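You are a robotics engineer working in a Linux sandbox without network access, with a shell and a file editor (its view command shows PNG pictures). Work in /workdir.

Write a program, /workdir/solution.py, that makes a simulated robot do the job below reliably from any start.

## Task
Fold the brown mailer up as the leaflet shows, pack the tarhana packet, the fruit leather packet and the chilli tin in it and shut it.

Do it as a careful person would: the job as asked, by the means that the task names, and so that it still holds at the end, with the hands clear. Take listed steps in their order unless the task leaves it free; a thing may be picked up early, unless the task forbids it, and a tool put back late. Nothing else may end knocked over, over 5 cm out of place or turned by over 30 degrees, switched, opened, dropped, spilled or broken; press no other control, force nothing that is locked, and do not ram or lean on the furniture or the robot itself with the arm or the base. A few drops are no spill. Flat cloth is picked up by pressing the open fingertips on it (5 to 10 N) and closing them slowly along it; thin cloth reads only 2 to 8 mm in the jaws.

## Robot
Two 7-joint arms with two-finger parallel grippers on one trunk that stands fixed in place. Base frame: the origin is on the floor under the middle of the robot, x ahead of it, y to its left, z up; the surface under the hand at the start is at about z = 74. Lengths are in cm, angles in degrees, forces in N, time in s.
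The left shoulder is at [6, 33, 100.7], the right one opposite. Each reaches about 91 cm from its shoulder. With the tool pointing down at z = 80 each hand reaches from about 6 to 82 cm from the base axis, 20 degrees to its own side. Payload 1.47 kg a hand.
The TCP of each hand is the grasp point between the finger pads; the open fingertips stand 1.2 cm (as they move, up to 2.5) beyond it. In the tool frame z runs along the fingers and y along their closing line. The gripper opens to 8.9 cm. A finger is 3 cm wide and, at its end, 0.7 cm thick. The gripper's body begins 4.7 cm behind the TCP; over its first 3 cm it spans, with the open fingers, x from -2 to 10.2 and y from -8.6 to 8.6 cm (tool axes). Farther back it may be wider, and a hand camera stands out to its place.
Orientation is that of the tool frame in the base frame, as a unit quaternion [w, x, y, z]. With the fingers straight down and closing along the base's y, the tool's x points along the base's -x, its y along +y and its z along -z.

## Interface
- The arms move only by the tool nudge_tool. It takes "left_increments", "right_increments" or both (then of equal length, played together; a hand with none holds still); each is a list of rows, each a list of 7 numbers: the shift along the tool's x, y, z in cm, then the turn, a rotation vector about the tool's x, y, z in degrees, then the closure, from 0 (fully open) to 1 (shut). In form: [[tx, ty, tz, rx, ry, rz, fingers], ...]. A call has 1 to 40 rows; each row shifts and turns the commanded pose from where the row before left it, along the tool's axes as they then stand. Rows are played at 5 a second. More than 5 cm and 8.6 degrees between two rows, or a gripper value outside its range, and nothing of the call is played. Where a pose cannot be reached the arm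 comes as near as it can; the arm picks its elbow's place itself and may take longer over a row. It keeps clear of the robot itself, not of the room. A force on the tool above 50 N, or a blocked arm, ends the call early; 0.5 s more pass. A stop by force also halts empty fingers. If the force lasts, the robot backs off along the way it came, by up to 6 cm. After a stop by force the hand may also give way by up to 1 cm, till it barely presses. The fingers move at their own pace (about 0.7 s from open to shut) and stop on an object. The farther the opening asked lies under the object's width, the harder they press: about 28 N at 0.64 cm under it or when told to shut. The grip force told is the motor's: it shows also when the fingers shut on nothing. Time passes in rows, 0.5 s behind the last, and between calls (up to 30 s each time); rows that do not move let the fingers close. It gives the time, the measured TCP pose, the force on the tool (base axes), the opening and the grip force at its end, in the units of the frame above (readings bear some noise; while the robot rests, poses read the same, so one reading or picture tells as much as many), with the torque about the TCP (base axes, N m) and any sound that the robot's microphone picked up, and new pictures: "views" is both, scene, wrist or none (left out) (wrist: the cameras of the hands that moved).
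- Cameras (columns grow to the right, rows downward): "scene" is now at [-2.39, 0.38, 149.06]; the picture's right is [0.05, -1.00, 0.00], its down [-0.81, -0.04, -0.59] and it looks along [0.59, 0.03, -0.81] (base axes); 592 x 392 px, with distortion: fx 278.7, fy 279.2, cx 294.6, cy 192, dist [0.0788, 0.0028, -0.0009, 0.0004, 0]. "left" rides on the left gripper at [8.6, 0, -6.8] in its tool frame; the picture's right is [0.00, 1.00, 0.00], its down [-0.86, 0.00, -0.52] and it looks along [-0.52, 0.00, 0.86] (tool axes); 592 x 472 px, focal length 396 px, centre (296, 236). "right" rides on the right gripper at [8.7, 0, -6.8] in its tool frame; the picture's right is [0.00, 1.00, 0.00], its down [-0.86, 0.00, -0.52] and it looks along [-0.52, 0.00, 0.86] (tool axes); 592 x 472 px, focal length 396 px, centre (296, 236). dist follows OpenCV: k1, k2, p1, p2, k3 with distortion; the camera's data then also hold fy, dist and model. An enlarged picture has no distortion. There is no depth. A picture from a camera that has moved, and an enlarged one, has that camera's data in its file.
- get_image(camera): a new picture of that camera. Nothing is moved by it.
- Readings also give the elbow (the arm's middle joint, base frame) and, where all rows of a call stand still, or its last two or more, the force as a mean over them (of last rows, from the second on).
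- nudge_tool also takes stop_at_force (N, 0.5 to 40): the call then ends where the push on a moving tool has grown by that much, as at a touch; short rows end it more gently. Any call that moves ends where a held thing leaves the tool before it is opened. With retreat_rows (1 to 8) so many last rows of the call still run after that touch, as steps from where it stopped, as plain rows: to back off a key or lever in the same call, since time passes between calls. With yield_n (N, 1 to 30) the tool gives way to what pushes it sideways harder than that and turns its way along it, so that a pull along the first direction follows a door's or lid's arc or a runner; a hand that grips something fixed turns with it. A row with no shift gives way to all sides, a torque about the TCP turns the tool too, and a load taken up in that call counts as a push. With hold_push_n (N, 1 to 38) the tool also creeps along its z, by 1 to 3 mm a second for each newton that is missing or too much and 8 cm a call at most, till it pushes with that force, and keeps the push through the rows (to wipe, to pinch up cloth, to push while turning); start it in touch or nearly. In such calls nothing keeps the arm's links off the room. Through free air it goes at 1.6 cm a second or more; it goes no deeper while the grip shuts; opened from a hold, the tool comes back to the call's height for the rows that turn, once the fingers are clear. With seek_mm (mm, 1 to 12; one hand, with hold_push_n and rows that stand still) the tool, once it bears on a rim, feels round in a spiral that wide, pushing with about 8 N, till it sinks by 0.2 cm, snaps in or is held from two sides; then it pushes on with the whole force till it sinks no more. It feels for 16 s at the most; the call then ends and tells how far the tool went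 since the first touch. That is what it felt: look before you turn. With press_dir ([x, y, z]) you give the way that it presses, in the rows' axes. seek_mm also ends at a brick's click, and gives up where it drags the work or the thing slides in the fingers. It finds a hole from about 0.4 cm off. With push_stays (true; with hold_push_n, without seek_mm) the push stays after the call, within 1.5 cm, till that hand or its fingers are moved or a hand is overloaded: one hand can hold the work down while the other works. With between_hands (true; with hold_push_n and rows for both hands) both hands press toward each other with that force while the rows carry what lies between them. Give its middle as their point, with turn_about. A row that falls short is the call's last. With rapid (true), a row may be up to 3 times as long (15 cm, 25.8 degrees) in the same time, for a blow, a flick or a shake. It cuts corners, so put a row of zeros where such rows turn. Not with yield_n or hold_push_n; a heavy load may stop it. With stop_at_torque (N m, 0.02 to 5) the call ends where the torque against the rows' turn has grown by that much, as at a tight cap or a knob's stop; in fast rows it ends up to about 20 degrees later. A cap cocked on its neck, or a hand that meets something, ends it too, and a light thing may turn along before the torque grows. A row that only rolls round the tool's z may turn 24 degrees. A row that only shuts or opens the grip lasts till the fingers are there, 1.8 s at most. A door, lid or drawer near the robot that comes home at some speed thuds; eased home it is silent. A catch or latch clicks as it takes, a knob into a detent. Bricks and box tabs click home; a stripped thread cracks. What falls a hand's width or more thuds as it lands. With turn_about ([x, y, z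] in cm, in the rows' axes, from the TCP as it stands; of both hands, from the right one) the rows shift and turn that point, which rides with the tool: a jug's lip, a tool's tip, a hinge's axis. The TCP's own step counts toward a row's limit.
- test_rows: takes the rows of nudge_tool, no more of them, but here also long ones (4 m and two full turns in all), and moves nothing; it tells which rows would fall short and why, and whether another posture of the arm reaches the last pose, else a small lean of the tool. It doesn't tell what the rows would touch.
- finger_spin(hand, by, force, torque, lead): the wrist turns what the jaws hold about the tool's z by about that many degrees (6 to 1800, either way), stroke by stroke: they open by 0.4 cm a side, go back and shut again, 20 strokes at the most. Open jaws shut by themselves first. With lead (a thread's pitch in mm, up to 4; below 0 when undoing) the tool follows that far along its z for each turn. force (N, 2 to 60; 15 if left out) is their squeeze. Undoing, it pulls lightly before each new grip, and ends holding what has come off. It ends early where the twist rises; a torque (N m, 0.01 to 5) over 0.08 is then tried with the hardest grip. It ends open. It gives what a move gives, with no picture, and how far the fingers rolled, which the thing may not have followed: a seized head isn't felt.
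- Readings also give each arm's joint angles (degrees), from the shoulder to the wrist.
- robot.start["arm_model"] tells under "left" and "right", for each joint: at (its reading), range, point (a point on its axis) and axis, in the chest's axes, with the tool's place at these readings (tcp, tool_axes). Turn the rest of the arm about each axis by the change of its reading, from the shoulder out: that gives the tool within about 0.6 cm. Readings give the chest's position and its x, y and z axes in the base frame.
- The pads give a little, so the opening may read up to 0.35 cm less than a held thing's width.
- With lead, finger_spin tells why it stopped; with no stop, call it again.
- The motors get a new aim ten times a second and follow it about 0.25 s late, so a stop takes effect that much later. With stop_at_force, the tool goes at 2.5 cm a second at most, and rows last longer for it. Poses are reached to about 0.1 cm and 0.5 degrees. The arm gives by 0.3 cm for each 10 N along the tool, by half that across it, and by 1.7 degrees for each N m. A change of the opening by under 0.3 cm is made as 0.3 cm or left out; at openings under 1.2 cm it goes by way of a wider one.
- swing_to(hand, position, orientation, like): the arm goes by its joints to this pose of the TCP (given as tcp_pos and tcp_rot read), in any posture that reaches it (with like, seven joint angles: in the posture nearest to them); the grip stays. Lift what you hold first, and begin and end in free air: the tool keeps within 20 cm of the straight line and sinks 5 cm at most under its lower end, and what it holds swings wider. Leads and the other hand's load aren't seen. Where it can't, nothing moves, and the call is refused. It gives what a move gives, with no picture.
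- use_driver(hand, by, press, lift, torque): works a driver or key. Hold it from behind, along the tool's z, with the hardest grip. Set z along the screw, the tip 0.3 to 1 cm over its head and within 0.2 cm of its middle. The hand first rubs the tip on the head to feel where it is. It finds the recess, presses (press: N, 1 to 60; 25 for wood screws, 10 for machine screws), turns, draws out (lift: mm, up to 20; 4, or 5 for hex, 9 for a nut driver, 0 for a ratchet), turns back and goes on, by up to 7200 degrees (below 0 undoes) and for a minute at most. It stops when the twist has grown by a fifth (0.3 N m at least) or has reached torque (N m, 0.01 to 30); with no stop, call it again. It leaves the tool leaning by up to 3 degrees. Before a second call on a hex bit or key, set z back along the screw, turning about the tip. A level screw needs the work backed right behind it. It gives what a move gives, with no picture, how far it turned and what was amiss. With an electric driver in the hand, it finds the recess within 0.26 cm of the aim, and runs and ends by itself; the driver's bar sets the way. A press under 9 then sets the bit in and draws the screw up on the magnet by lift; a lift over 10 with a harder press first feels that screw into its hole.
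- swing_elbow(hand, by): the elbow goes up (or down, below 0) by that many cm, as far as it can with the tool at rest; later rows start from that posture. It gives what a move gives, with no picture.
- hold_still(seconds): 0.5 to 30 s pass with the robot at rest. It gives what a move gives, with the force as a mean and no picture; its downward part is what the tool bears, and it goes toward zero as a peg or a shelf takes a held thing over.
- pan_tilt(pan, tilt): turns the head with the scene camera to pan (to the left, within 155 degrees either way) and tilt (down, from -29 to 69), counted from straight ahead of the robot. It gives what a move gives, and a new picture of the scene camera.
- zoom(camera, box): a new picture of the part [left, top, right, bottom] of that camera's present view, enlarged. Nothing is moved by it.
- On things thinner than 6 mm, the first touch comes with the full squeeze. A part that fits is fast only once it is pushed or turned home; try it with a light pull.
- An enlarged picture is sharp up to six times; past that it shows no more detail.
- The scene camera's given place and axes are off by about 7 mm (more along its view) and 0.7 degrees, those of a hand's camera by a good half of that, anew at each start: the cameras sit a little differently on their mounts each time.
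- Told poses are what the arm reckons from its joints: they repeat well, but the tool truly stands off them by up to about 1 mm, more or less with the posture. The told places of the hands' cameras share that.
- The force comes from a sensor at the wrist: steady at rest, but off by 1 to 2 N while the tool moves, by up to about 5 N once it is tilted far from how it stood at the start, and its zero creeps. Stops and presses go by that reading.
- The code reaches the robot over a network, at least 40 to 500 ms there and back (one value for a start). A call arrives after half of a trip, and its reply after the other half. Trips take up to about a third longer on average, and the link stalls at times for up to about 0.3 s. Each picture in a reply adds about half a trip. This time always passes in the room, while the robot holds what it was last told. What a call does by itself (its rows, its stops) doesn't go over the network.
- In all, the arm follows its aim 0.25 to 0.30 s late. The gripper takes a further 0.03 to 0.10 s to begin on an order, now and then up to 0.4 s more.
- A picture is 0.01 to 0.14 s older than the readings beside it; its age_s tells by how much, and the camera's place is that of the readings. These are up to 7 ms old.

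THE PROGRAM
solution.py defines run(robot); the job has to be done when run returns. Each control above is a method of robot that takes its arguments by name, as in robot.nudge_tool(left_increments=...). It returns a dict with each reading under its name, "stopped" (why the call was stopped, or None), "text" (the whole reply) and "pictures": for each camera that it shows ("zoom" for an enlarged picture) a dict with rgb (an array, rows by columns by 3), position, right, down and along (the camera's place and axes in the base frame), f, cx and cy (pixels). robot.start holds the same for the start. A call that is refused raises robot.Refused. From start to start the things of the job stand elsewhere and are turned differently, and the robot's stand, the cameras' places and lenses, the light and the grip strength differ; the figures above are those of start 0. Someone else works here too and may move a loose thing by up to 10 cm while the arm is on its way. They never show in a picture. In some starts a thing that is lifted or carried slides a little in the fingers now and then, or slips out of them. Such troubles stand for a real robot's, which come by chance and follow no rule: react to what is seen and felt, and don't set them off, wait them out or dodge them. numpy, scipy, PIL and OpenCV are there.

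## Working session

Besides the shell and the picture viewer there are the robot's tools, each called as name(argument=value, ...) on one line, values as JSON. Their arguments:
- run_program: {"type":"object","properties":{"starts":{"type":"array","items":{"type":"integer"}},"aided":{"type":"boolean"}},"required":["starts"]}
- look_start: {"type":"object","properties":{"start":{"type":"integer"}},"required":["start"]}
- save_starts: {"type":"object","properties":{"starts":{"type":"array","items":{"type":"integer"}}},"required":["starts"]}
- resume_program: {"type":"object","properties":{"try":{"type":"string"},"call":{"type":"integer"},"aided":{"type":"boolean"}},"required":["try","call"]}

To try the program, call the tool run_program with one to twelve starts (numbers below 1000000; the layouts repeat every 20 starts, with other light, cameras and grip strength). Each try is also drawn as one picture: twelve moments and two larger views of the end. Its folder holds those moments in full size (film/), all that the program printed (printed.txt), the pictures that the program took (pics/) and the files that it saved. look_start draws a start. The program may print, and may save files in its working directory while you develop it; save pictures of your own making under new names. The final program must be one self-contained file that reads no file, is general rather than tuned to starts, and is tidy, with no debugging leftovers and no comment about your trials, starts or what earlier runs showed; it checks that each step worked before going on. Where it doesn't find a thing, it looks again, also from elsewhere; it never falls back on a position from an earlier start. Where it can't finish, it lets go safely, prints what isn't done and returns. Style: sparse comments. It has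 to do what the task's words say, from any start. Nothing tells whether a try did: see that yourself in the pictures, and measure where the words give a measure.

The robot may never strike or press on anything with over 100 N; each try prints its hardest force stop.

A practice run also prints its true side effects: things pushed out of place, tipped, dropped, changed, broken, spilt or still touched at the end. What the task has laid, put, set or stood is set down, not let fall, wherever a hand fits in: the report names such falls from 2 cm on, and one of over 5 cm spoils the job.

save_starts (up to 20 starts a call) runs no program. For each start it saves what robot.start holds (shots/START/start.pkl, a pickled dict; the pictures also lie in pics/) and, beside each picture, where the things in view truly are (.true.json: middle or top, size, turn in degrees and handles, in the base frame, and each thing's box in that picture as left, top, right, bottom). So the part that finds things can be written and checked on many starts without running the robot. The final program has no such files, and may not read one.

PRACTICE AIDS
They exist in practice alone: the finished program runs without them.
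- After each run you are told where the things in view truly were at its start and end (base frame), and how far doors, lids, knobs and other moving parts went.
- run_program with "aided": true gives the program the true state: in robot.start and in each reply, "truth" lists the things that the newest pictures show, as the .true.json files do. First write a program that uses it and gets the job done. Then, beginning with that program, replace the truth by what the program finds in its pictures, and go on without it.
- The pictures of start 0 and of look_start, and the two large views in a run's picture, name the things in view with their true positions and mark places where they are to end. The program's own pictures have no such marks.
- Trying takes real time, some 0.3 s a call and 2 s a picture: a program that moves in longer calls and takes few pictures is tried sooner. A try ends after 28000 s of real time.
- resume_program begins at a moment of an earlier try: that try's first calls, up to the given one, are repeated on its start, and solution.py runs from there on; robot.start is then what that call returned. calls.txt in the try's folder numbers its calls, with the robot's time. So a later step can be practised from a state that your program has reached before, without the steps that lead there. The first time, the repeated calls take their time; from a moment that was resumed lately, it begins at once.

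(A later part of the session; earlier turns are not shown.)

```bash
cd /workdir && wc -l src/*.py dev/*.py && cat src/a_geo.py
```

```text
   129 src/a_geo.py
   267 src/b_see.py
   187 src/c_arms.py
   258 src/d_bench.py
   171 src/e_open.py
   249 src/f_fold.py
   215 src/g_shut.py
    30 dev/e1.py
     5 dev/e10.py
    34 dev/e2.py
    29 dev/e3.py
    28 dev/e4.py
    37 dev/e5.py
    23 dev/e6.py
    18 dev/e7.py
    11 dev/e8.py
     4 dev/e9.py
     8 dev/ed.py
    22 dev/kin.py
    20 dev/lay.py
   171 dev/lib0.py
    51 dev/lib1.py
    45 dev/lid.py
    22 dev/off.py
    44 dev/pack.py
    98 dev/shim.py
    53 dev/sim.py
   104 dev/steps.py
    26 dev/x1.py
  2359 total
"""Folds the roll-end mailer, packs it and shuts it."""
import re
from functools import partial

import cv2
import numpy as np
from scipy.optimize import least_squares
from scipy.spatial.transform import Rotation

TABLE = 74.0
CARD = 0.3
SIDE = {'left': -1, 'right': 1}
OTHER = {'left': 'right', 'right': 'left'}
X, Y, UP = np.eye(3)


class Stuck(Exception):
    pass


def vec(*values):
    return np.array(values, float)


def unit(v):
    return np.asarray(v, float) / np.linalg.norm(v)


def wrap(angle, period=360):
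    return (angle + period / 2) % period - period / 2


def bearing(v):
    return np.degrees(np.arctan2(v[1], v[0]))


def rot(axis, angle):
    return cv2.Rodrigues(unit(axis) * np.radians(angle))[0]


def turn_between(R, S):
    return np.degrees(Rotation.from_matrix(R.T @ S).as_rotvec())


def orient(z, x):
    z = unit(z)
    x = unit(x - z * (x @ z))
    return np.column_stack([x, np.cross(z, x), z])


def lean(angle, way, camera):
    """Fingers down, their tips leading by `angle` along the level direction `way`."""
    a = np.radians(angle)
    return orient(np.sin(a) * unit(way) - np.cos(a) * UP, camera)


def placed(pose):
    return rot(UP, pose[2]), vec(pose[0], pose[1], TABLE)


# The mailer's own frame: u to its right, v toward the lid, w up; a pose is (x, y, direction of u).
def whole(half):
    return half + [(-u, v) for u, v in half[::-1]]


def blank_panels():
    """name: (parent, middle of the hinge, way out from it, length, half width, outline)"""
    ear = [(9, 6.35), (14.75, 6.35), (14.75, 9.95), (12.3, 11.25), (9, 11.5)]
    panels = {
        'base': (None, (0, 0), (0, 1), 6.15, 9.32, whole([(9.32, -6.15), (9.32, 6.15)])),
        'front': ('base', (0, -6.15), (0, -1), 5.47, 9.0, whole([(0, -10.5), (1.1, -11.62), (9, -11.62), (9, -6.15)])),
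        'back': ('base', (0, 6.15), (0, 1), 5.47, 9.0, whole([(9, 6.15), (9, 11.64)])),
        'lid': ('back', (0, 11.64), (0, 1), 11.97, 8.19, whole([(8.19, 11.64), (8.19, 23.61)])),
        'flap': ('lid', (0, 23.61), (0, 1), 4.8, 8.0,
                 whole([(7.7, 23.61), (7.7, 26.45), (7.43, 27.45), (6.7, 28.18), (5.7, 28.45)])),
    }
    sided = {
        'front ear': ('front', (9, -8.95), 5.7, 2.6, [(u, -v) for u, v in ear]),
        'back ear': ('back', (9, 8.95), 5.7, 2.6, ear),
        'outer': ('base', (9.32, 0), 5.51, 6.1, [(9.32, -6.2), (14.83, -6.2), (14.83, 6.2), (9.32, 6.2)]),
        'top': ('outer', (14.83, 0), .69, 6.0, [(14.83, -6), (15.52, -6), (15.52, 6), (14.83, 6)]),
        'inner': ('top', (15.52, 0), 5.43, 5.85,
                  [(15.52, -6), (20.95, -5.7), (20.95, -4.35), (21.2, -4.3), (21.2, -2), (20.95, -1.95),
                   (20.95, 1.95), (21.2, 2), (21.2, 4.3), (20.95, 4.35), (20.95, 5.7), (15.52, 6)]),
        'wing': ('lid', (8.19, 17.6), 4.6, 5.7,
                 [(8.19, 11.7), (10, 12.7), (11, 14), (12.85, 16.9), (12.85, 21.5), (8.19, 23.1)]),
    }
    for hand, s in SIDE.items():
        for name, (parent, (u, v), length, half, outline) in sided.items():
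            parent = hand + ' ' + parent if parent in sided else parent
            panels[hand + ' ' + name] = (parent, (s * u, v), (s, 0), length, half, [(s * a, b) for a, b in outline])
    return panels


PANELS = blank_panels()


def folded(angles):
    """Rotation and shift that take each panel from the flat blank to its folded place."""
    moves = {None: (np.eye(3), np.zeros(3))}
    for name, (parent, at, way, *_) in PANELS.items():
        R, t = moves[parent]
        if angles.get(name):
            p = vec(*at, CARD / 2)
            S = rot((way[1], -way[0], 0), angles[name])
            R, t = R @ S, R @ (p - S @ p) + t
        moves[name] = R, t
    return moves


def panel(name, angles):
    """Middle of the hinge, way out from it, way along it, normal of the inner face."""
    R, t = folded(angles)[name]
    at, way = PANELS[name][1:3]
    return R @ vec(*at, CARD / 2) + t, R @ vec(*way, 0), R @ vec(abs(way[1]), abs(way[0]), 0), R @ UP


def rim(outline, spacing=.5):
    """Points round a flat outline, with their outward normals."""
    a = np.array(outline, float)
    b = np.roll(a, -1, 0)
    sign = np.sign((a[:, 0] * b[:, 1] - a[:, 1] * b[:, 0]).sum())
    points, normals = [], []
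    for p, q in zip(a, b):
        n = int(np.linalg.norm(q - p) / spacing)
        for f in (np.arange(n) + .5) / max(n, 1):
            points.append([*(p + f * (q - p)), 0])
            normals.append(sign * unit([q[1] - p[1], p[0] - q[0], 0]))
    return np.array(points), np.array(normals)
```

```bash
cd /workdir && cat src/b_see.py
```

```text
# Colours are log(R/G), log(B/G), counted from the table's, which takes out each camera's cast.
BROWN, TIN_LID = vec(.40, -.42), vec(.24, -.2)


class View:
    """One picture, with the running estimate of how its camera sits on its mount."""

    def __init__(self, picture, camera, mounts):
        self.data, self.camera, self.mounts = picture, camera, mounts
        rgb = cv2.GaussianBlur(picture['rgb'].astype(np.float32), (0, 0), .8) + 2
        self.size = rgb.shape[:2]
        colour = np.log(rgb[..., [0, 2]] / rgb[..., 1:2])
        lit = (rgb[..., 1] > 35) & (rgb.max(2) < 252)
        blue = (colour[..., 1] - colour[..., 0])[lit]
        near = abs(blue - np.percentile(blue, 97)) < .15
        self.colour = colour - np.median(colour[lit][near], 0)
        self.light = np.log(rgb[..., 1] / np.median(rgb[..., 1][lit][near]))
        self.table = self.like((0, 0)) < .13
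        self.brown = self.like(BROWN) < .13

    def like(self, colour):
        return np.linalg.norm(self.colour - colour, axis=2)

    def frame(self, mount=None):
        mount = self.mounts[self.camera] if mount is None else mount
        R = np.column_stack([self.data[k] for k in ('right', 'down', 'along')])
        return self.data['position'] + R @ mount[:3], R @ cv2.Rodrigues(np.radians(mount[3:]))[0]

    def pixel(self, points, mount=None):
        eye, R = self.frame(mount)
        d = (points - eye) @ R
        z = np.maximum(d[..., 2], 1)
        x, y, c = d[..., 0] / z, d[..., 1] / z, self.data
        if c.get('dist') is not None:
            k1, k2, p1, p2, k3 = c['dist']
            r = x * x + y * y
            x, y = x * k + 2 * p1 * x * y + p2 * (r + 2 * x * x), y * k + p1 * (r + 2 * y * y) + 2 * p2 * x * y
        return np.stack([c['cx'] + c['f'] * x, c['cy'] + c.get('fy', c['f']) * y], -1)

    def sample(self, image, pixels, outside=0):
        xy = pixels.astype(np.float32)
        return cv2.remap(image.astype(np.float32), xy[..., 0], xy[..., 1], cv2.INTER_LINEAR,
                         borderValue=(outside,) * 3)

    def scale(self, point):
        eye, R = self.frame()
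        return self.data['f'] / ((point - eye) @ R[:, 2])

    def cover(self, faces):
        mask = np.zeros(self.size, np.uint8)
        for face in faces:
            cv2.fillPoly(mask, [np.clip(self.pixel(face) * 16, -1e6, 1e6).astype(np.int32)], 1, shift=4)
        return mask

    def plan(self, image, height=0):
        """The image as it lies on the map of the table."""
        return self.sample(image, self.pixel(MAP + UP * height))


CELL = .5
MAP = np.dstack(np.meshgrid(np.arange(10, 125, CELL), np.arange(-90, 90, CELL), [TABLE], indexing='ij'))


def cell(points):
    index = np.rint((np.asarray(points)[..., :2] - MAP[0, 0, :2]) / CELL).astype(int)
    return np.clip(index[..., 0], 0, MAP.shape[0] - 1), np.clip(index[..., 1], 0, MAP.shape[1] - 1)


class Mailer:
    """Shape of the mailer; its state is the pose, then the angles of the folds named in `free`."""
    contrast, extent = np.linalg.norm(BROWN), 80
    rims = {name: rim(p[5]) for name, p in PANELS.items()}

    def __init__(self, angles=None, free=()):
        self.angles, self.free = dict(angles or {}), list(free)

    def moves(self, state):
        M, c = placed(state)
        moves = folded({**self.angles, **dict(zip(self.free, state[3:]))})
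        return {name: (M @ moves[name][0], M @ moves[name][1] + c) for name in PANELS}

    def faces(self, state):
        return [np.array([(u, v, w) for u, v in PANELS[name][5]]) @ R.T + t
                for name, (R, t) in self.moves(state).items() for w in (0, CARD)]

    def edges(self, state, eye):
        """Points that may lie on the silhouette, with their tangents and outward ways."""
        out = []
        for name, (R, t) in self.moves(state).items():
            points, way = self.rims[name][0] @ R.T + t, self.rims[name][1] @ R.T
            sight = eye - points
            lift = CARD / 2 * (1 - np.sign((sight * way).sum(1)) * np.sign(sight @ R[:, 2]))
            out.append((points + lift[:, None] * R[:, 2], np.cross(way, R[:, 2]), way))
        return [np.vstack(part) for part in zip(*out)]

    def owns(self, colour):
        return np.linalg.norm(colour - BROWN, axis=-1) < .17

    def evidence(self, view):
        return view.brown * 1. - view.table


class Item:
    """A packet or tin standing on the table; `hue` bounds the colour that tells it from the others."""
    contrast, extent = .3, 32

    def __init__(self, name, size, hue, least):
        self.name, (self.length, self.width, self.height), self.hue, self.least = name, size, hue, least
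        self.round = self.length == self.width
        a = np.linspace(0, 2 * np.pi, 24, endpoint=False)
        shape = np.c_[np.cos(a), np.sin(a)] if self.round else vec((1, -1), (1, 1), (-1, 1), (-1, -1))
        self.outline = np.c_[shape * size[:2] / 2, np.zeros(len(shape))]
        self.rim = rim(self.outline[:, :2], .3)

    def faces(self, state):
        M, c = placed(state)
        foot = self.outline @ M.T + c
        top = foot + UP * self.height
        return [foot, top] + [np.array([foot[k - 1], foot[k], top[k], top[k - 1]]) for k in range(len(foot))]

    def edges(self, state, eye):
        M, c = placed(state)
        points, way = self.rim[0] @ M.T + c, self.rim[1] @ M.T
        return points + (((eye - points) * way).sum(1) < 0)[:, None] * UP * self.height, np.cross(way, UP), way

    def owns(self, colour):
        return np.linalg.norm(colour, axis=-1) > .17

    def tint(self, colour):
        return (colour[..., 0] > self.hue[0]) & (colour[..., 1] > self.hue[1]) & (colour[..., 1] < self.hue[2])

    def evidence(self, view):
        others = np.any([item.tint(view.colour) for item in ITEMS if item is not self], 0)
        return np.select([self.tint(view.colour), view.table, others | view.brown], [2., -1., 0.], .6)


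class Packed:
    """The top of an item that lies in the mailer."""
    extent = 16

    def __init__(self, item):
        self.item = item

    def faces(self, state):
        return [self.item.faces(state)[1] + CARD * UP]

    def evidence(self, view):
        own = view.like(TIN_LID) < .12 if self.item.round else self.item.tint(view.colour)
        return np.select([own, view.like(BROWN) < .2], [1., -.5], 0.)


LEATHER = Item('fruit leather packet', (9.5, 4., 2.), (.38, -.04, 1), .2)
TIN = Item('chilli tin', (5.2, 5.2, 3.), (.5, -.36, -.05), .02)
TARHANA = Item('tarhana packet', (9.5, 5.2, 2.8), (.53, -2, -.38), .2)
ITEMS = (LEATHER, TIN, TARHANA)


def find_edges(view, body, state, reach):
    """Where the body's silhouette truly meets the table in this view, within `reach` cm of its model."""
    points, along, out = body.edges(state, view.frame()[0])
    at = view.pixel(points)
    normal = (view.pixel(points + .05 * along) - at)[:, ::-1] * (1, -1)
    normal /= np.linalg.norm(normal, axis=1, keepdims=True) + 1e-9
    normal *= np.sign(((view.pixel(points + .05 * out) - at) * normal).sum(1))[:, None]
    scale = view.scale(points.mean(0))
    band = int(np.clip(.3 * scale, 3, 6))
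    beyond = at[:, None] + normal[:, None] * vec(2.5, band + 2)[:, None]
    index = np.flatnonzero(view.sample(view.cover(body.faces(state)), beyond, 1).max(1) < .1)
    if not len(index):
        return index, at[:0], at[:0], scale, 0
    at, normal, n = at[index], normal[index], int(reach * scale) + 2
    steps = np.arange(-n - band, n + band + 1.)
    colour = view.sample(view.colour, at[:, None] + normal[:, None] * steps[:, None], 9)
    apart = np.linalg.norm(colour, axis=2)
    level = np.minimum(apart / body.contrast, 1)

    def runs(values, start):
        return np.mean([values[:, band + k:band + k + 2 * n + 1] for k in range(start, start + band - 1)], 0)

    valid = (runs(apart, 2) < .14) & (runs(body.owns(colour), -band) > .6)
    fall = (runs(level, 1 - band) - runs(level, 1)) * valid
    best = np.argmax(fall - .15 * abs(steps[band:-band]) / n, 1)
    rows = np.arange(len(index))
    window = level[rows[:, None], best[:, None] + np.arange(2 * band + 1)]
    high, low = window[:, :2].mean(1), window[:, -2:].mean(1)
    share = (window - low[:, None]) / np.maximum(high - low, .1)[:, None]
    offset = best - n - band - .5 + share.sum(1)
    good = fall[rows, best] > .4
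    unhidden = (view.sample(view.table | view.brown, beyond[index])[:, 1] > .5) | good
    return index[good], (at + normal * offset[:, None])[good], normal[good], scale, max(unhidden.sum(), .5 * len(index))


def fit(body, state, views, spread, reaches=(1.5, .7, .35), calibrate=False):
    """Fits the state (and the cameras' mounts) to the silhouette; also gives the share of it that was found."""
    start, size, mounts = np.array(state, float), len(state), views[0].mounts
    cameras = sorted({view.camera for view in views}) if calibrate else []
    x = np.concatenate([start] + [mounts[c] for c in cameras])
    prior = np.r_[start, np.zeros(6 * len(cameras))]
    sigma = np.concatenate([spread] + [np.repeat([.7, .7] if c == 'scene' else [.4, .4], 3) for c in cameras])

    def mount(x, camera):
        return x[size + 6 * cameras.index(camera):][:6] if calibrate else None

    def misses(x):
        return np.concatenate([
            ((view.pixel(body.edges(x[:size], view.frame()[0])[0][index], mount(x, view.camera)) - at)
             * normal).sum(1) / scale for view, (index, at, normal, scale, _) in zip(views, found)])

    for reach in reaches:
        found = [find_edges(view, body, x[:size], reach) for view in views]
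        if sum(len(f[0]) for f in found) < 8:
            return start, 0.
        soft = reach / 5

        def residuals(x):
            d = misses(x) / soft
            return np.r_[np.sign(d) * np.sqrt(np.log1p(d * d)) * .4, (x - prior) / sigma]

        x = x + least_squares(lambda d: residuals(x + d - 1), np.ones(len(x)), diff_step=1e-3, max_nfev=12).x - 1
        for camera in cameras:
            mounts[camera] = mount(x, camera)
    return x[:size], (abs(misses(x)) < .3 + 1 / found[0][3]).sum() / sum(f[4] for f in found)


def search(view, body, state, turns, within=None):
    """Slides the body's shadow over the map, at each of these turns, to where it matches best."""
    seen = view.plan(body.evidence(view))
    eye, faces, best = view.frame()[0], body.faces(state), None
    centre, half = vec(*state[:2], TABLE), body.extent
    allowed = np.ones(seen.shape, bool) if within is None else within
    for turn in turns:
        mask = np.zeros((2 * half + 1,) * 2, np.uint8)
        for face in faces:
            p = (face - centre) @ rot(UP, turn).T + centre
            p = eye + (p - eye) * ((eye[2] - TABLE) / (eye[2] - p[:, 2:]))
            cv2.fillPoly(mask, [np.rint((p - centre)[:, 1::-1] / CELL + half).astype(np.int32)], 1)
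        pattern = 2. * mask - cv2.dilate(mask, np.ones((5, 5)))
        score = cv2.filter2D(seen, -1, pattern.astype(np.float32), borderType=cv2.BORDER_CONSTANT)
        at = np.unravel_index(np.where(allowed, score, -np.inf).argmax(), score.shape)
        if best is None or score[at] > best[0]:
            best = score[at], MAP[at][:2], turn
    return np.r_[best[1], wrap(state[2] + best[2]), state[3:]]


def judge(views, pose, options):
    """Of these sets of fold angles, the one whose silhouette fits best; the first one wins a near tie."""
    def wrong(angles):
        faces = Mailer(angles).faces(pose)
        return sum(np.where(view.cover(faces), view.table, view.brown).sum() / view.scale(placed(pose)[1]) ** 2
                   for view in views) - 2 * (angles is options[0])

    return min(options, key=wrong)


def find_item(view, item, near, within):
    """Pose of the item in this view, or None."""
    state = vec(*near[:2], 0)
    for _ in range(2):
        state = search(view, item, state, [0] if item.round else range(0, 180, 10), within)
    state, share = fit(item, state, [view], [2, 2, 15], (1.2, .6, .4))
    inside = view.cover(item.faces(state)) > 0
    plain = item.round and view.camera != 'scene' and share > .8
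    if share > .4 and view.table[inside].mean() < .25 and (plain or item.tint(view.colour[inside]).mean() > item.least):
        return state
```

```bash
cd /workdir && cat src/c_arms.py src/d_bench.py
```

```text
WIDE = 8.9


def tip_depth(gap):
    """How far the fingertips stand beyond the TCP at this opening."""
    return np.sqrt(5.5 ** 2 - (gap / 2 - .89) ** 2) - 3


def shoulder(hand):
    return vec(6, -33 * SIDE[hand], TABLE)


def wait(rows):
    return [(None, None, None)] * rows


def grip(gap, rows=4):
    return [(None, None, gap)] + wait(rows)


class Arms:
    """Moves the hands through way points (TCP, tool axes, opening); None keeps a part as it is."""

    def __init__(self, robot):
        self.robot, self.read, self.clicks = robot, dict(robot.start), 0
        self.gap = {hand: min(self.opening(hand), WIDE) for hand in SIDE}
        self.sync()

    def note(self, reply):
        self.read.update(reply)
        self.clicks += str(reply.get('heard')).count('click')
        return reply

    def pose(self, hand):
        w, x, y, z = self.read[hand + '_tcp_rot']
        return vec(*self.read[hand + '_tcp_pos']), Rotation.from_quat([x, y, z, w]).as_matrix()

    def opening(self, hand):
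        return self.read[hand + '_opening']

    def force(self, hand):
        return vec(*self.read[hand + '_ft_force'])

    def joints(self, hand):
        return vec(*self.read[hand + '_joint angles'])

    def sync(self):
        self.aim = {hand: self.pose(hand) for hand in SIDE}

    def steps(self, hand, way, step, turn):
        (p, R), gap, out = self.aim[hand], self.gap[hand], []
        for point in way:
            q, S, g = (old if new is None else new for old, new in zip((p, R, gap), point))
            r = turn_between(R, S)
            n = max(1, int(np.ceil(max(np.linalg.norm(q - p) / step, np.linalg.norm(r) / turn) - 1e-6)))
            out += [(p + (q - p) * f, R @ cv2.Rodrigues(np.radians(r * f))[0], gap + (g - gap) * f)
                    for f in np.arange(1, n + 1) / n]
            p, R, gap = q, S, g
        return out

    def play(self, ways, step=3., turn=8., spare=3, **options):
        """Runs the ways of one or both hands; gives the reason if a force stopped them."""
        paths = {hand: self.steps(hand, way, step, turn) for hand, way in ways.items()}
        count = max(map(len, paths.values()))
        for first in range(0, count, 40):
            rows, last = {}, min(first + 40, count) - 1
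            for hand, path in paths.items():
                rows[hand + '_increments'] = []
                for k in range(first, last + 1):
                    (p, R), (q, S, gap) = self.aim[hand], path[min(k, len(path) - 1)]
                    closure = np.clip(1 - gap / WIDE, 0, 1)
                    rows[hand + '_increments'].append([*map(float, (*(R.T @ (q - p)), *turn_between(R, S), closure))])
                    self.aim[hand], self.gap[hand] = (q, S), gap
            aims = {hand: [(*self.aim[hand], None)] for hand in SIDE}
            stopped = self.note(self.robot.nudge_tool(**rows, **options))['stopped']
            short = [hand for hand in paths if self.lags(hand)]
            if stopped:
                self.sync()
                row = re.search(r'row (\d+)', stopped)
                last = min(last, first + int(row.group(1)) - 1) if row else last
                self.gap.update({hand: path[min(last, len(path) - 1)][2] for hand, path in paths.items()})
                if 'left the tool' not in stopped or not spare:
                    return stopped
            elif short:
                self.aim.update({hand: self.pose(hand) for hand in short})
                if not spare:
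                    raise Stuck('the %s hand fell short of its way' % short[0])
            if stopped or short:
                aims.update({hand: path[min(last, len(path) - 1):] for hand, path in paths.items()})
                return self.play(aims, min(step, 1.5) + .01, turn, spare - 1, **options)

    def lags(self, hand):
        """Whether the hand stands farther from its aim than the arm's give explains."""
        (p, R), (q, S) = self.aim[hand], self.pose(hand)
        return (np.linalg.norm(p - q) > .7 + np.linalg.norm(self.force(hand)) / 18
                or np.linalg.norm(turn_between(R, S)) > 6)

    def move(self, hand, *way, **options):
        stopped = self.play({hand: way}, **options)
        if stopped and 'stop_at_force' not in options:
            raise Stuck('the %s hand stopped: %s' % (hand, stopped))
        return stopped

    def shift(self, hand, by, rows=0, **options):
        return self.move(hand, (self.aim[hand][0] + by, None, None), *wait(rows), **options)

    def rest(self, seconds):
        self.note(self.robot.hold_still(seconds=seconds))

    def chain(self, hand, angles):
        model, R, t = self.robot.start['arm_model'][hand], np.eye(3), vec(*self.robot.start['chest position'])
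        points, axes = [], []
        for angle, at, point, axis in zip(angles, model['at'], np.array(model['point']), np.array(model['axis'])):
            points.append(R @ point + t)
            axes.append(R @ axis)
            S = rot(axis, angle - at)
            R, t = R @ S, R @ (point - S @ point) + t
        return R @ model['tcp'] + t, R @ np.array(model['tool_axes']).T, np.array(points), np.array(axes)

    def posture(self, hand, p, R, rolls=(-120, 0, 120)):
        """Joint angles, with the elbow up and clear of their limits, that reach this pose; else None."""
        low, high = np.array(self.robot.start['arm_model'][hand]['range'], float).T
        high[3] -= 6
        best = None
        for twist in (0, 60, -60):
            for roll in rolls:
                q = vec(30, 10, 0, 115, twist, 60, roll)
                for _ in range(40):
                    t, S, points, axes = self.chain(hand, q)
                    error = np.r_[(p - t) / 20, cv2.Rodrigues(R @ S.T)[0].ravel()]
                    if abs(error).max() < 2e-3:
                        cost = 3 * (q[6] / 175) ** 4 + (q[4] / 120) ** 2 + (q[5] < 0)
                        best = (cost, q) if best is None or cost < best[0] else best
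                        break
                    J = np.vstack([np.cross(axes, t - points).T / 20, axes.T])
                    J[:, 2] = 0
                    d = J.T @ np.linalg.solve(J @ J.T + 1e-3 * np.eye(6), error)
                    q = np.clip(q + np.degrees(d) * min(1, .5 / (abs(d).max() + 1e-9)), low + 2, high - 2)
            if best and best[0] < .7:
                break

    def swing(self, hand, p, R, angles=None):
        angles = self.posture(hand, p, R) if angles is None else angles
        x, y, z, w = map(float, Rotation.from_matrix(R).as_quat())
        like = {} if angles is None else {'like': [float(a) for a in angles]}
        reply = self.note(self.robot.swing_to(hand=hand, position=[float(c) for c in p], orientation=[w, x, y, z], **like))
        self.sync()
        if reply['stopped']:
            raise Stuck('the %s hand stopped: %s' % (hand, reply['stopped']))

    def rise(self, hand, height):
        p = self.aim[hand][0]
        if p[2] < TABLE + height - .5:
            self.move(hand, (vec(p[0], p[1], TABLE + height), None, None), step=4.5)

    def ready(self, hand, point, via):
        """Takes up the posture for a way point at `via`, well above the work, and goes there."""
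        p, R, gap = point
        here = self.aim[hand][0]
        self.move(hand, (.6 * vec(here[0], here[1], max(here[2], via[2] - 6)) + .4 * via, None, gap),
                  (via, None, gap), step=4.5)
        goal = self.posture(hand, p, R)
        if goal is None:
            raise Stuck('the %s hand cannot reach the work' % hand)
        self.swing(hand, via, R, self.posture(hand, via, R, [goal[6]]))
        self.move(hand, point, step=4.5)

    def travel(self, hand, p, R, gap=None):
        """A straight move that rolls the hand the way round that its last joint allows."""
        goal = self.posture(hand, p, R)
        if goal is None:
            raise Stuck('the %s hand cannot reach the work' % hand)
        p0, R0 = self.aim[hand]
        wanted = (goal[6] - self.joints(hand)[6]) * SIDE[hand]
        roll = wanted + wrap(bearing(R0.T @ R[:, 0]) - wanted)
        rest = np.radians(turn_between(R0 @ rot(UP, roll), R))
        self.move(hand, *[(p0 + (p - p0) * f, R0 @ rot(UP, roll * f) @ cv2.Rodrigues(rest * f)[0], gap)
                          for f in np.arange(1, 7) / 6], step=4.5, turn=8.4)

    def touch(self, hand, point, force=2.5, above=1., below=.6):
        """Comes down on a way point until something is felt; tells whether it was."""
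        p, R, gap = point
        self.move(hand, (p + UP * above, R, gap))
        return bool(self.move(hand, (p - UP * below, R, gap), step=.3, stop_at_force=force))


def finger_points(gap):
    """Points on both fingers, from the middle of their tips, in tool axes."""
    points = []
    for h in np.r_[0, .09, np.arange(.3, 6.5, .1)]:
        x, y = np.interp(h, [0, .09, .3], [1.25, 1.46, 1.55]), np.interp(h, [0, .9, 6.5], [.45, 1.3, 4.4])
        section = [(a, b) for a in np.linspace(-x, x, 9) for b in (0, y)]
        section += [(a, b) for a in (-x, x) for b in np.linspace(0, y, 5)[1:-1]]
        points += [(a, s * (gap / 2 + b), -h) for a, b in section for s in (-1, 1)]
    return np.array(points)


def bear(name, angles, R, out, along=0., gap=0., key=(0, 0, 0), clear=0., finger=0, length=None):
    """Where the tips' middle goes for the fingers to touch a panel's outer face, with the tool point `key`
    lying `out` from the hinge and `along` it. `finger` (+1, -1) counts only that one."""
    hinge, e, side, normal = panel(name, angles)
    points = finger_points(gap)
    points = (points[points[:, 1] * finger >= 0] - key) @ R.T
    over = (out + points @ e < (length or PANELS[name][3])) & (abs(along + points @ side) < PANELS[name][4])
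    depth = (points[over] @ normal).max() + CARD / 2 + clear
    return hinge + out * e + along * side - depth * normal - R @ key


class Bench:
    """What is known of the table, the mailer and the items, and the ways to look again."""

    def __init__(self, robot):
        self.robot, self.arms = robot, Arms(robot)
        self.mounts = {camera: np.zeros(6) for camera in ('scene', 'left', 'right')}
        self.pose, self.angles, self.items = None, dict.fromkeys(PANELS, 0.), {}
        self.scene = self.edge = self.room = None
        self.failures = 0

    def at(self, *point):
        M, c = placed(self.pose)
        return c + M @ vec(*point)

    def way(self, *by):
        return rot(UP, self.pose[2]) @ vec(*by)

    def tip(self, point, R, gap=0., key=(0, 0, 0)):
        """Way point for the tips' middle (plus `key`, in tool axes), given in the mailer's frame."""
        S = rot(UP, self.pose[2]) @ R
        return self.at(*point) - S @ (UP * tip_depth(gap) + key), S, gap

    def post(self, hand):
        return vec(np.clip(self.pose[0] - 3, 40, 52), self.pose[1] - 24 * SIDE[hand], TABLE + 26)

    def ready(self, hand, point):
        self.arms.ready(hand, point, self.post(hand))

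    def retire(self, *hands):
        for hand in hands:
            here, post = self.arms.aim[hand][0], self.post(hand)
            self.arms.move(hand, (.6 * vec(*here[:2], max(here[2], post[2] - 6)) + .4 * post, None, None),
                           (post, None, None), step=4.5)

    def hold(self, hand, point, depth):
        """Presses the work down. A later swing or force stop of either hand takes the push away."""
        if not self.arms.touch(hand, point):
            raise Stuck('found nothing to hold down')
        self.arms.shift(hand, -depth * UP, 2)

    def let_go(self):
        """Loosens the fingers and draws both hands back the way they point."""
        arms = self.arms
        arms.sync()
        for hand in sorted(SIDE, key=lambda hand: -arms.opening(hand)):
            p, R = arms.aim[hand]
            if p[2] < TABLE + 21:
                gap = min(arms.opening(hand) + 2, WIDE) if arms.opening(hand) > .15 else 0
                arms.move(hand, (p - .3 * R[:, 2], R, gap), *wait(3))
                arms.move(hand, (p - 8 * R[:, 2] + UP, R, gap), step=.5, stop_at_force=15)
            arms.rise(hand, 24)
        if self.pose is not None:
            self.retire(*SIDE)

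    def stand_aside(self):
        for hand, s in SIDE.items():
            self.arms.rise(hand, 26)
            self.arms.swing(hand, vec(28, -52 * s, TABLE + 28), lean(0, X, X))

    def view(self, camera):
        view = View(self.robot.get_image(camera=camera)['pictures'][camera], camera, self.mounts)
        if camera == 'scene':
            self.scene = view
        return view

    def close_up(self, points):
        pixels = self.scene.pixel(points)
        middle, (height, width) = (pixels.min(0) + pixels.max(0)) / 2, self.scene.size
        half = vec(width, height) / 2 * np.clip(((np.ptp(pixels, axis=0) + 16) / (width, height)).max(), .17, 1)
        middle = np.clip(middle, half, vec(width, height) - half)
        box = [int(c) for c in (*(middle - half), *(middle + half))]
        return View(self.robot.zoom(camera='scene', box=box)['pictures']['zoom'], 'scene', self.mounts)

    def glances(self):
        """Views of the whole table: first as the head stands, then with it turned, then from the hands."""
        yield self.view('scene')
        self.stand_aside()
        for pan in (0, 25, -25, 0):
            self.robot.pan_tilt(pan=pan, tilt=52)
            yield self.view('scene')
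        for hand, s in SIDE.items():
            for y in (45, 20):
                self.arms.swing(hand, vec(45, -y * s, TABLE + 32), lean(10, X, -X + .5 * s * Y))
                yield self.view(hand)
            self.stand_aside()

    def side_view(self, hand):
        s = SIDE[hand]
        self.ready(hand, self.tip((20 * s, 2, 22), lean(20, -s * X, Y), WIDE))
        self.arms.rest(.5)
        return self.view(hand)

    def locate(self, *options, free=(), side=None):
        """Finds the mailer, tells which of the options (sets of fold angles) it shows and measures the free ones."""
        options = [{**self.angles, **option} for option in options or [{}]]
        beside = [self.side_view(side)] if side else []
        pose, angles, glances = self.pose, options[0], self.glances()
        while True:
            if pose is not None:
                view = self.close_up(np.vstack([face for option in options for face in Mailer(option).faces(pose)]))
                angles = judge([view] + beside, pose, options)
                state, share = fit(Mailer(angles, free), [*pose, *(angles[name] for name in free)], [view],
                                   [2, 2, 5] + [15] * len(free), (2.5, 1.2, .6, .35))
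                if share > .6:
                    break
            view = next(glances, None)
            if view is None:
                raise Stuck('cannot find the mailer')
            pose = search(view, Mailer(angles), vec(55, 0, 0) if pose is None else pose, range(-180, 180, 5))
            pose = search(view, Mailer(angles), pose, range(-4, 5, 2))
        self.pose = state[:3]
        self.angles = {**judge([view] + beside, self.pose, options), **dict(zip(free, state[3:]))}

    def moved(self):
        """Whether bare table shows where the mailer should be."""
        view = self.view('scene')
        inside = cv2.erode(view.cover(Mailer(self.angles).faces(self.pose)), np.ones((5, 5))) > 0
        return view.table[inside].mean() > .025

    def confirm(self):
        if self.moved():
            raise Stuck('the mailer is no longer where it was')

    def calibrate(self):
        """Fits the flat blank in the head's view and in two of each hand, which tells how the cameras sit."""
        body, middle = Mailer(), self.at(0, 5.5, 0)
        views = [self.close_up(np.vstack(body.faces(self.pose)))]
        for hand, s in SIDE.items():
            for camera, off in ((-X + .3 * s * Y, vec(-12, -5 * s, 0)), (-s * Y, vec(-2, -15 * s, 0))):
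                p = middle + off - shoulder(hand)
                p = shoulder(hand) + p * min(1, 62 / np.linalg.norm(p)) + 24 * UP
                self.arms.swing(hand, p, lean(0, X, camera))
                self.arms.rest(.5)
                views.append(self.view(hand))
            self.arms.swing(hand, vec(28, -52 * s, TABLE + 28), lean(0, X, X))
        pose, share = fit(body, self.pose, views, [5, 5, 10], (4, 2, 1, .5, .3), calibrate=True)
        if share > .5:
            self.pose = pose
        return share > .5

    def on_table(self):
        return (MAP[..., 0] > self.edge) & (MAP[..., 0] < self.edge + 60) & (abs(MAP[..., 1]) < 70)

    def seek(self, item):
        for view in self.glances():
            state = find_item(view, item, (55, 0), self.on_table())
            if state is not None:
                self.items[item] = state
                return
        raise Stuck('cannot find the ' + item.name)

    def survey(self):
        self.stand_aside()
        self.robot.pan_tilt(pan=0, tilt=52)
        for _ in range(3):
            self.locate()
            if self.calibrate():
                break
        else:
            raise Stuck('the cameras do not agree on the blank')
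        view = self.view('scene')
        top = view.plan(view.table) > .5
        self.edge = MAP[np.argmax(top[:, abs(MAP[0, :, 1]) < 50].mean(1) > .3), 0, 0] + 1
        for item in ITEMS:
            self.seek(item)
        loose = view.cover(Mailer().faces(self.pose) + [f for item in ITEMS for f in item.faces(self.items[item])])
        free = (top | (view.plan(cv2.dilate(loose, np.ones((7, 7)))) > .5) | (MAP[..., 0] < self.edge + 2))
        free = cv2.morphologyEx(free.astype(np.uint8), cv2.MORPH_CLOSE, np.ones((7, 7)))
        self.room = cv2.distanceTransform(free, cv2.DIST_L2, 5) * CELL

    # Picking up and setting down

    def grasps(self, item, hand, leans):
        """Tool axes that take the item across its width, the most upright and easiest first."""
        x, y, yaw = self.items[item]
        reach = vec(x, y, TABLE) - shoulder(hand)
        if item.round:
            yaw = bearing(reach)
        options = []
        for turn in (0, 180):
            upright = lean(0, X, rot(UP, yaw + turn) @ X)
            for pitch, tilt in leans:
                R = upright @ rot(Y, pitch) @ rot(X, tilt)
                if R[:, 2] @ reach > -1e-6:
                    options.append((pitch + 2.5 * abs(tilt) + abs(wrap(yaw + turn - bearing(reach))) / 200, R))
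        return [R for _, R in sorted(options, key=lambda option: option[0])]

    def pick(self, item, tips, leans=((0, 0),)):
        """Takes the item with the fingertips `tips` above the table, looking again on the way; gives the hand."""
        arms, squeeze = self.arms, item.width - .25
        for _ in range(8):
            state = self.items[item]
            hand = 'left' if state[1] > 0 else 'right'
            for R in self.grasps(item, hand, leans):
                lowest = tips + 1.3 * abs(R[2, 0]) + squeeze / 2 * abs(R[2, 1])
                p = vec(*state[:2], TABLE + lowest) - R[:, 2] * tip_depth(squeeze)
                hover = p - 9 * R[:, 2]
                if all(arms.posture(hand, q, R) is not None for q in (p + R[:, 2], hover)):
                    break
            else:
                return None
            if np.linalg.norm(arms.aim[hand][0] - hover) > 14 or R[:, 0] @ arms.aim[hand][1][:, 0] < .5:
                arms.rise(hand, 22)
                via = hover + 12 * UP - 8 * unit(hover - shoulder(hand))
                arms.swing(hand, via, R, arms.posture(hand, via, R, [arms.posture(hand, p, R)[6]]))
            arms.move(hand, (hover, R, WIDE), *wait(1), step=4.5)
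            near = np.linalg.norm(MAP[..., :2] - state[:2], axis=2) < 18
            seen = find_item(self.view(hand), item, state, near)
            if seen is None:
                self.seek(item)
                continue
            self.items[item] = seen
            turn = 0 if item.round else wrap(seen[2] - state[2], 180)
            if np.linalg.norm(seen[:2] - state[:2]) > 1.5 or abs(turn) > 12:
                continue
            T = rot(UP, turn)
            p, R = vec(*seen[:2], 0) + T @ (p - vec(*state[:2], 0)), T @ R
            arms.move(hand, (p - 4.5 * R[:, 2], R, item.width + 2.4))
            if not arms.move(hand, (p, R, None), step=.5, stop_at_force=5):
                arms.move(hand, *grip(item.width + .5, 1), *grip(squeeze, 3))
                if arms.read[hand + '_gripper_force'] > 2 and abs(arms.opening(hand) - item.width) < .5:
                    return hand
            arms.move(hand, *grip(item.width + 2.4, 3), (hover, None, None))
        raise Stuck('cannot get hold of the ' + item.name)

    def holds(self, hand):
        return self.arms.read[hand + '_gripper_force'] > 2

    def set_down(self, hand, item, p, margin):
        """Lowers the held item until it stands, the TCP near p, and lets go."""
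        self.arms.move(hand, (p - .4 * UP, None, None), step=.4, stop_at_force=3)
        kept = self.holds(hand)
        self.arms.move(hand, *grip(item.width + margin, 3))
        return kept
```

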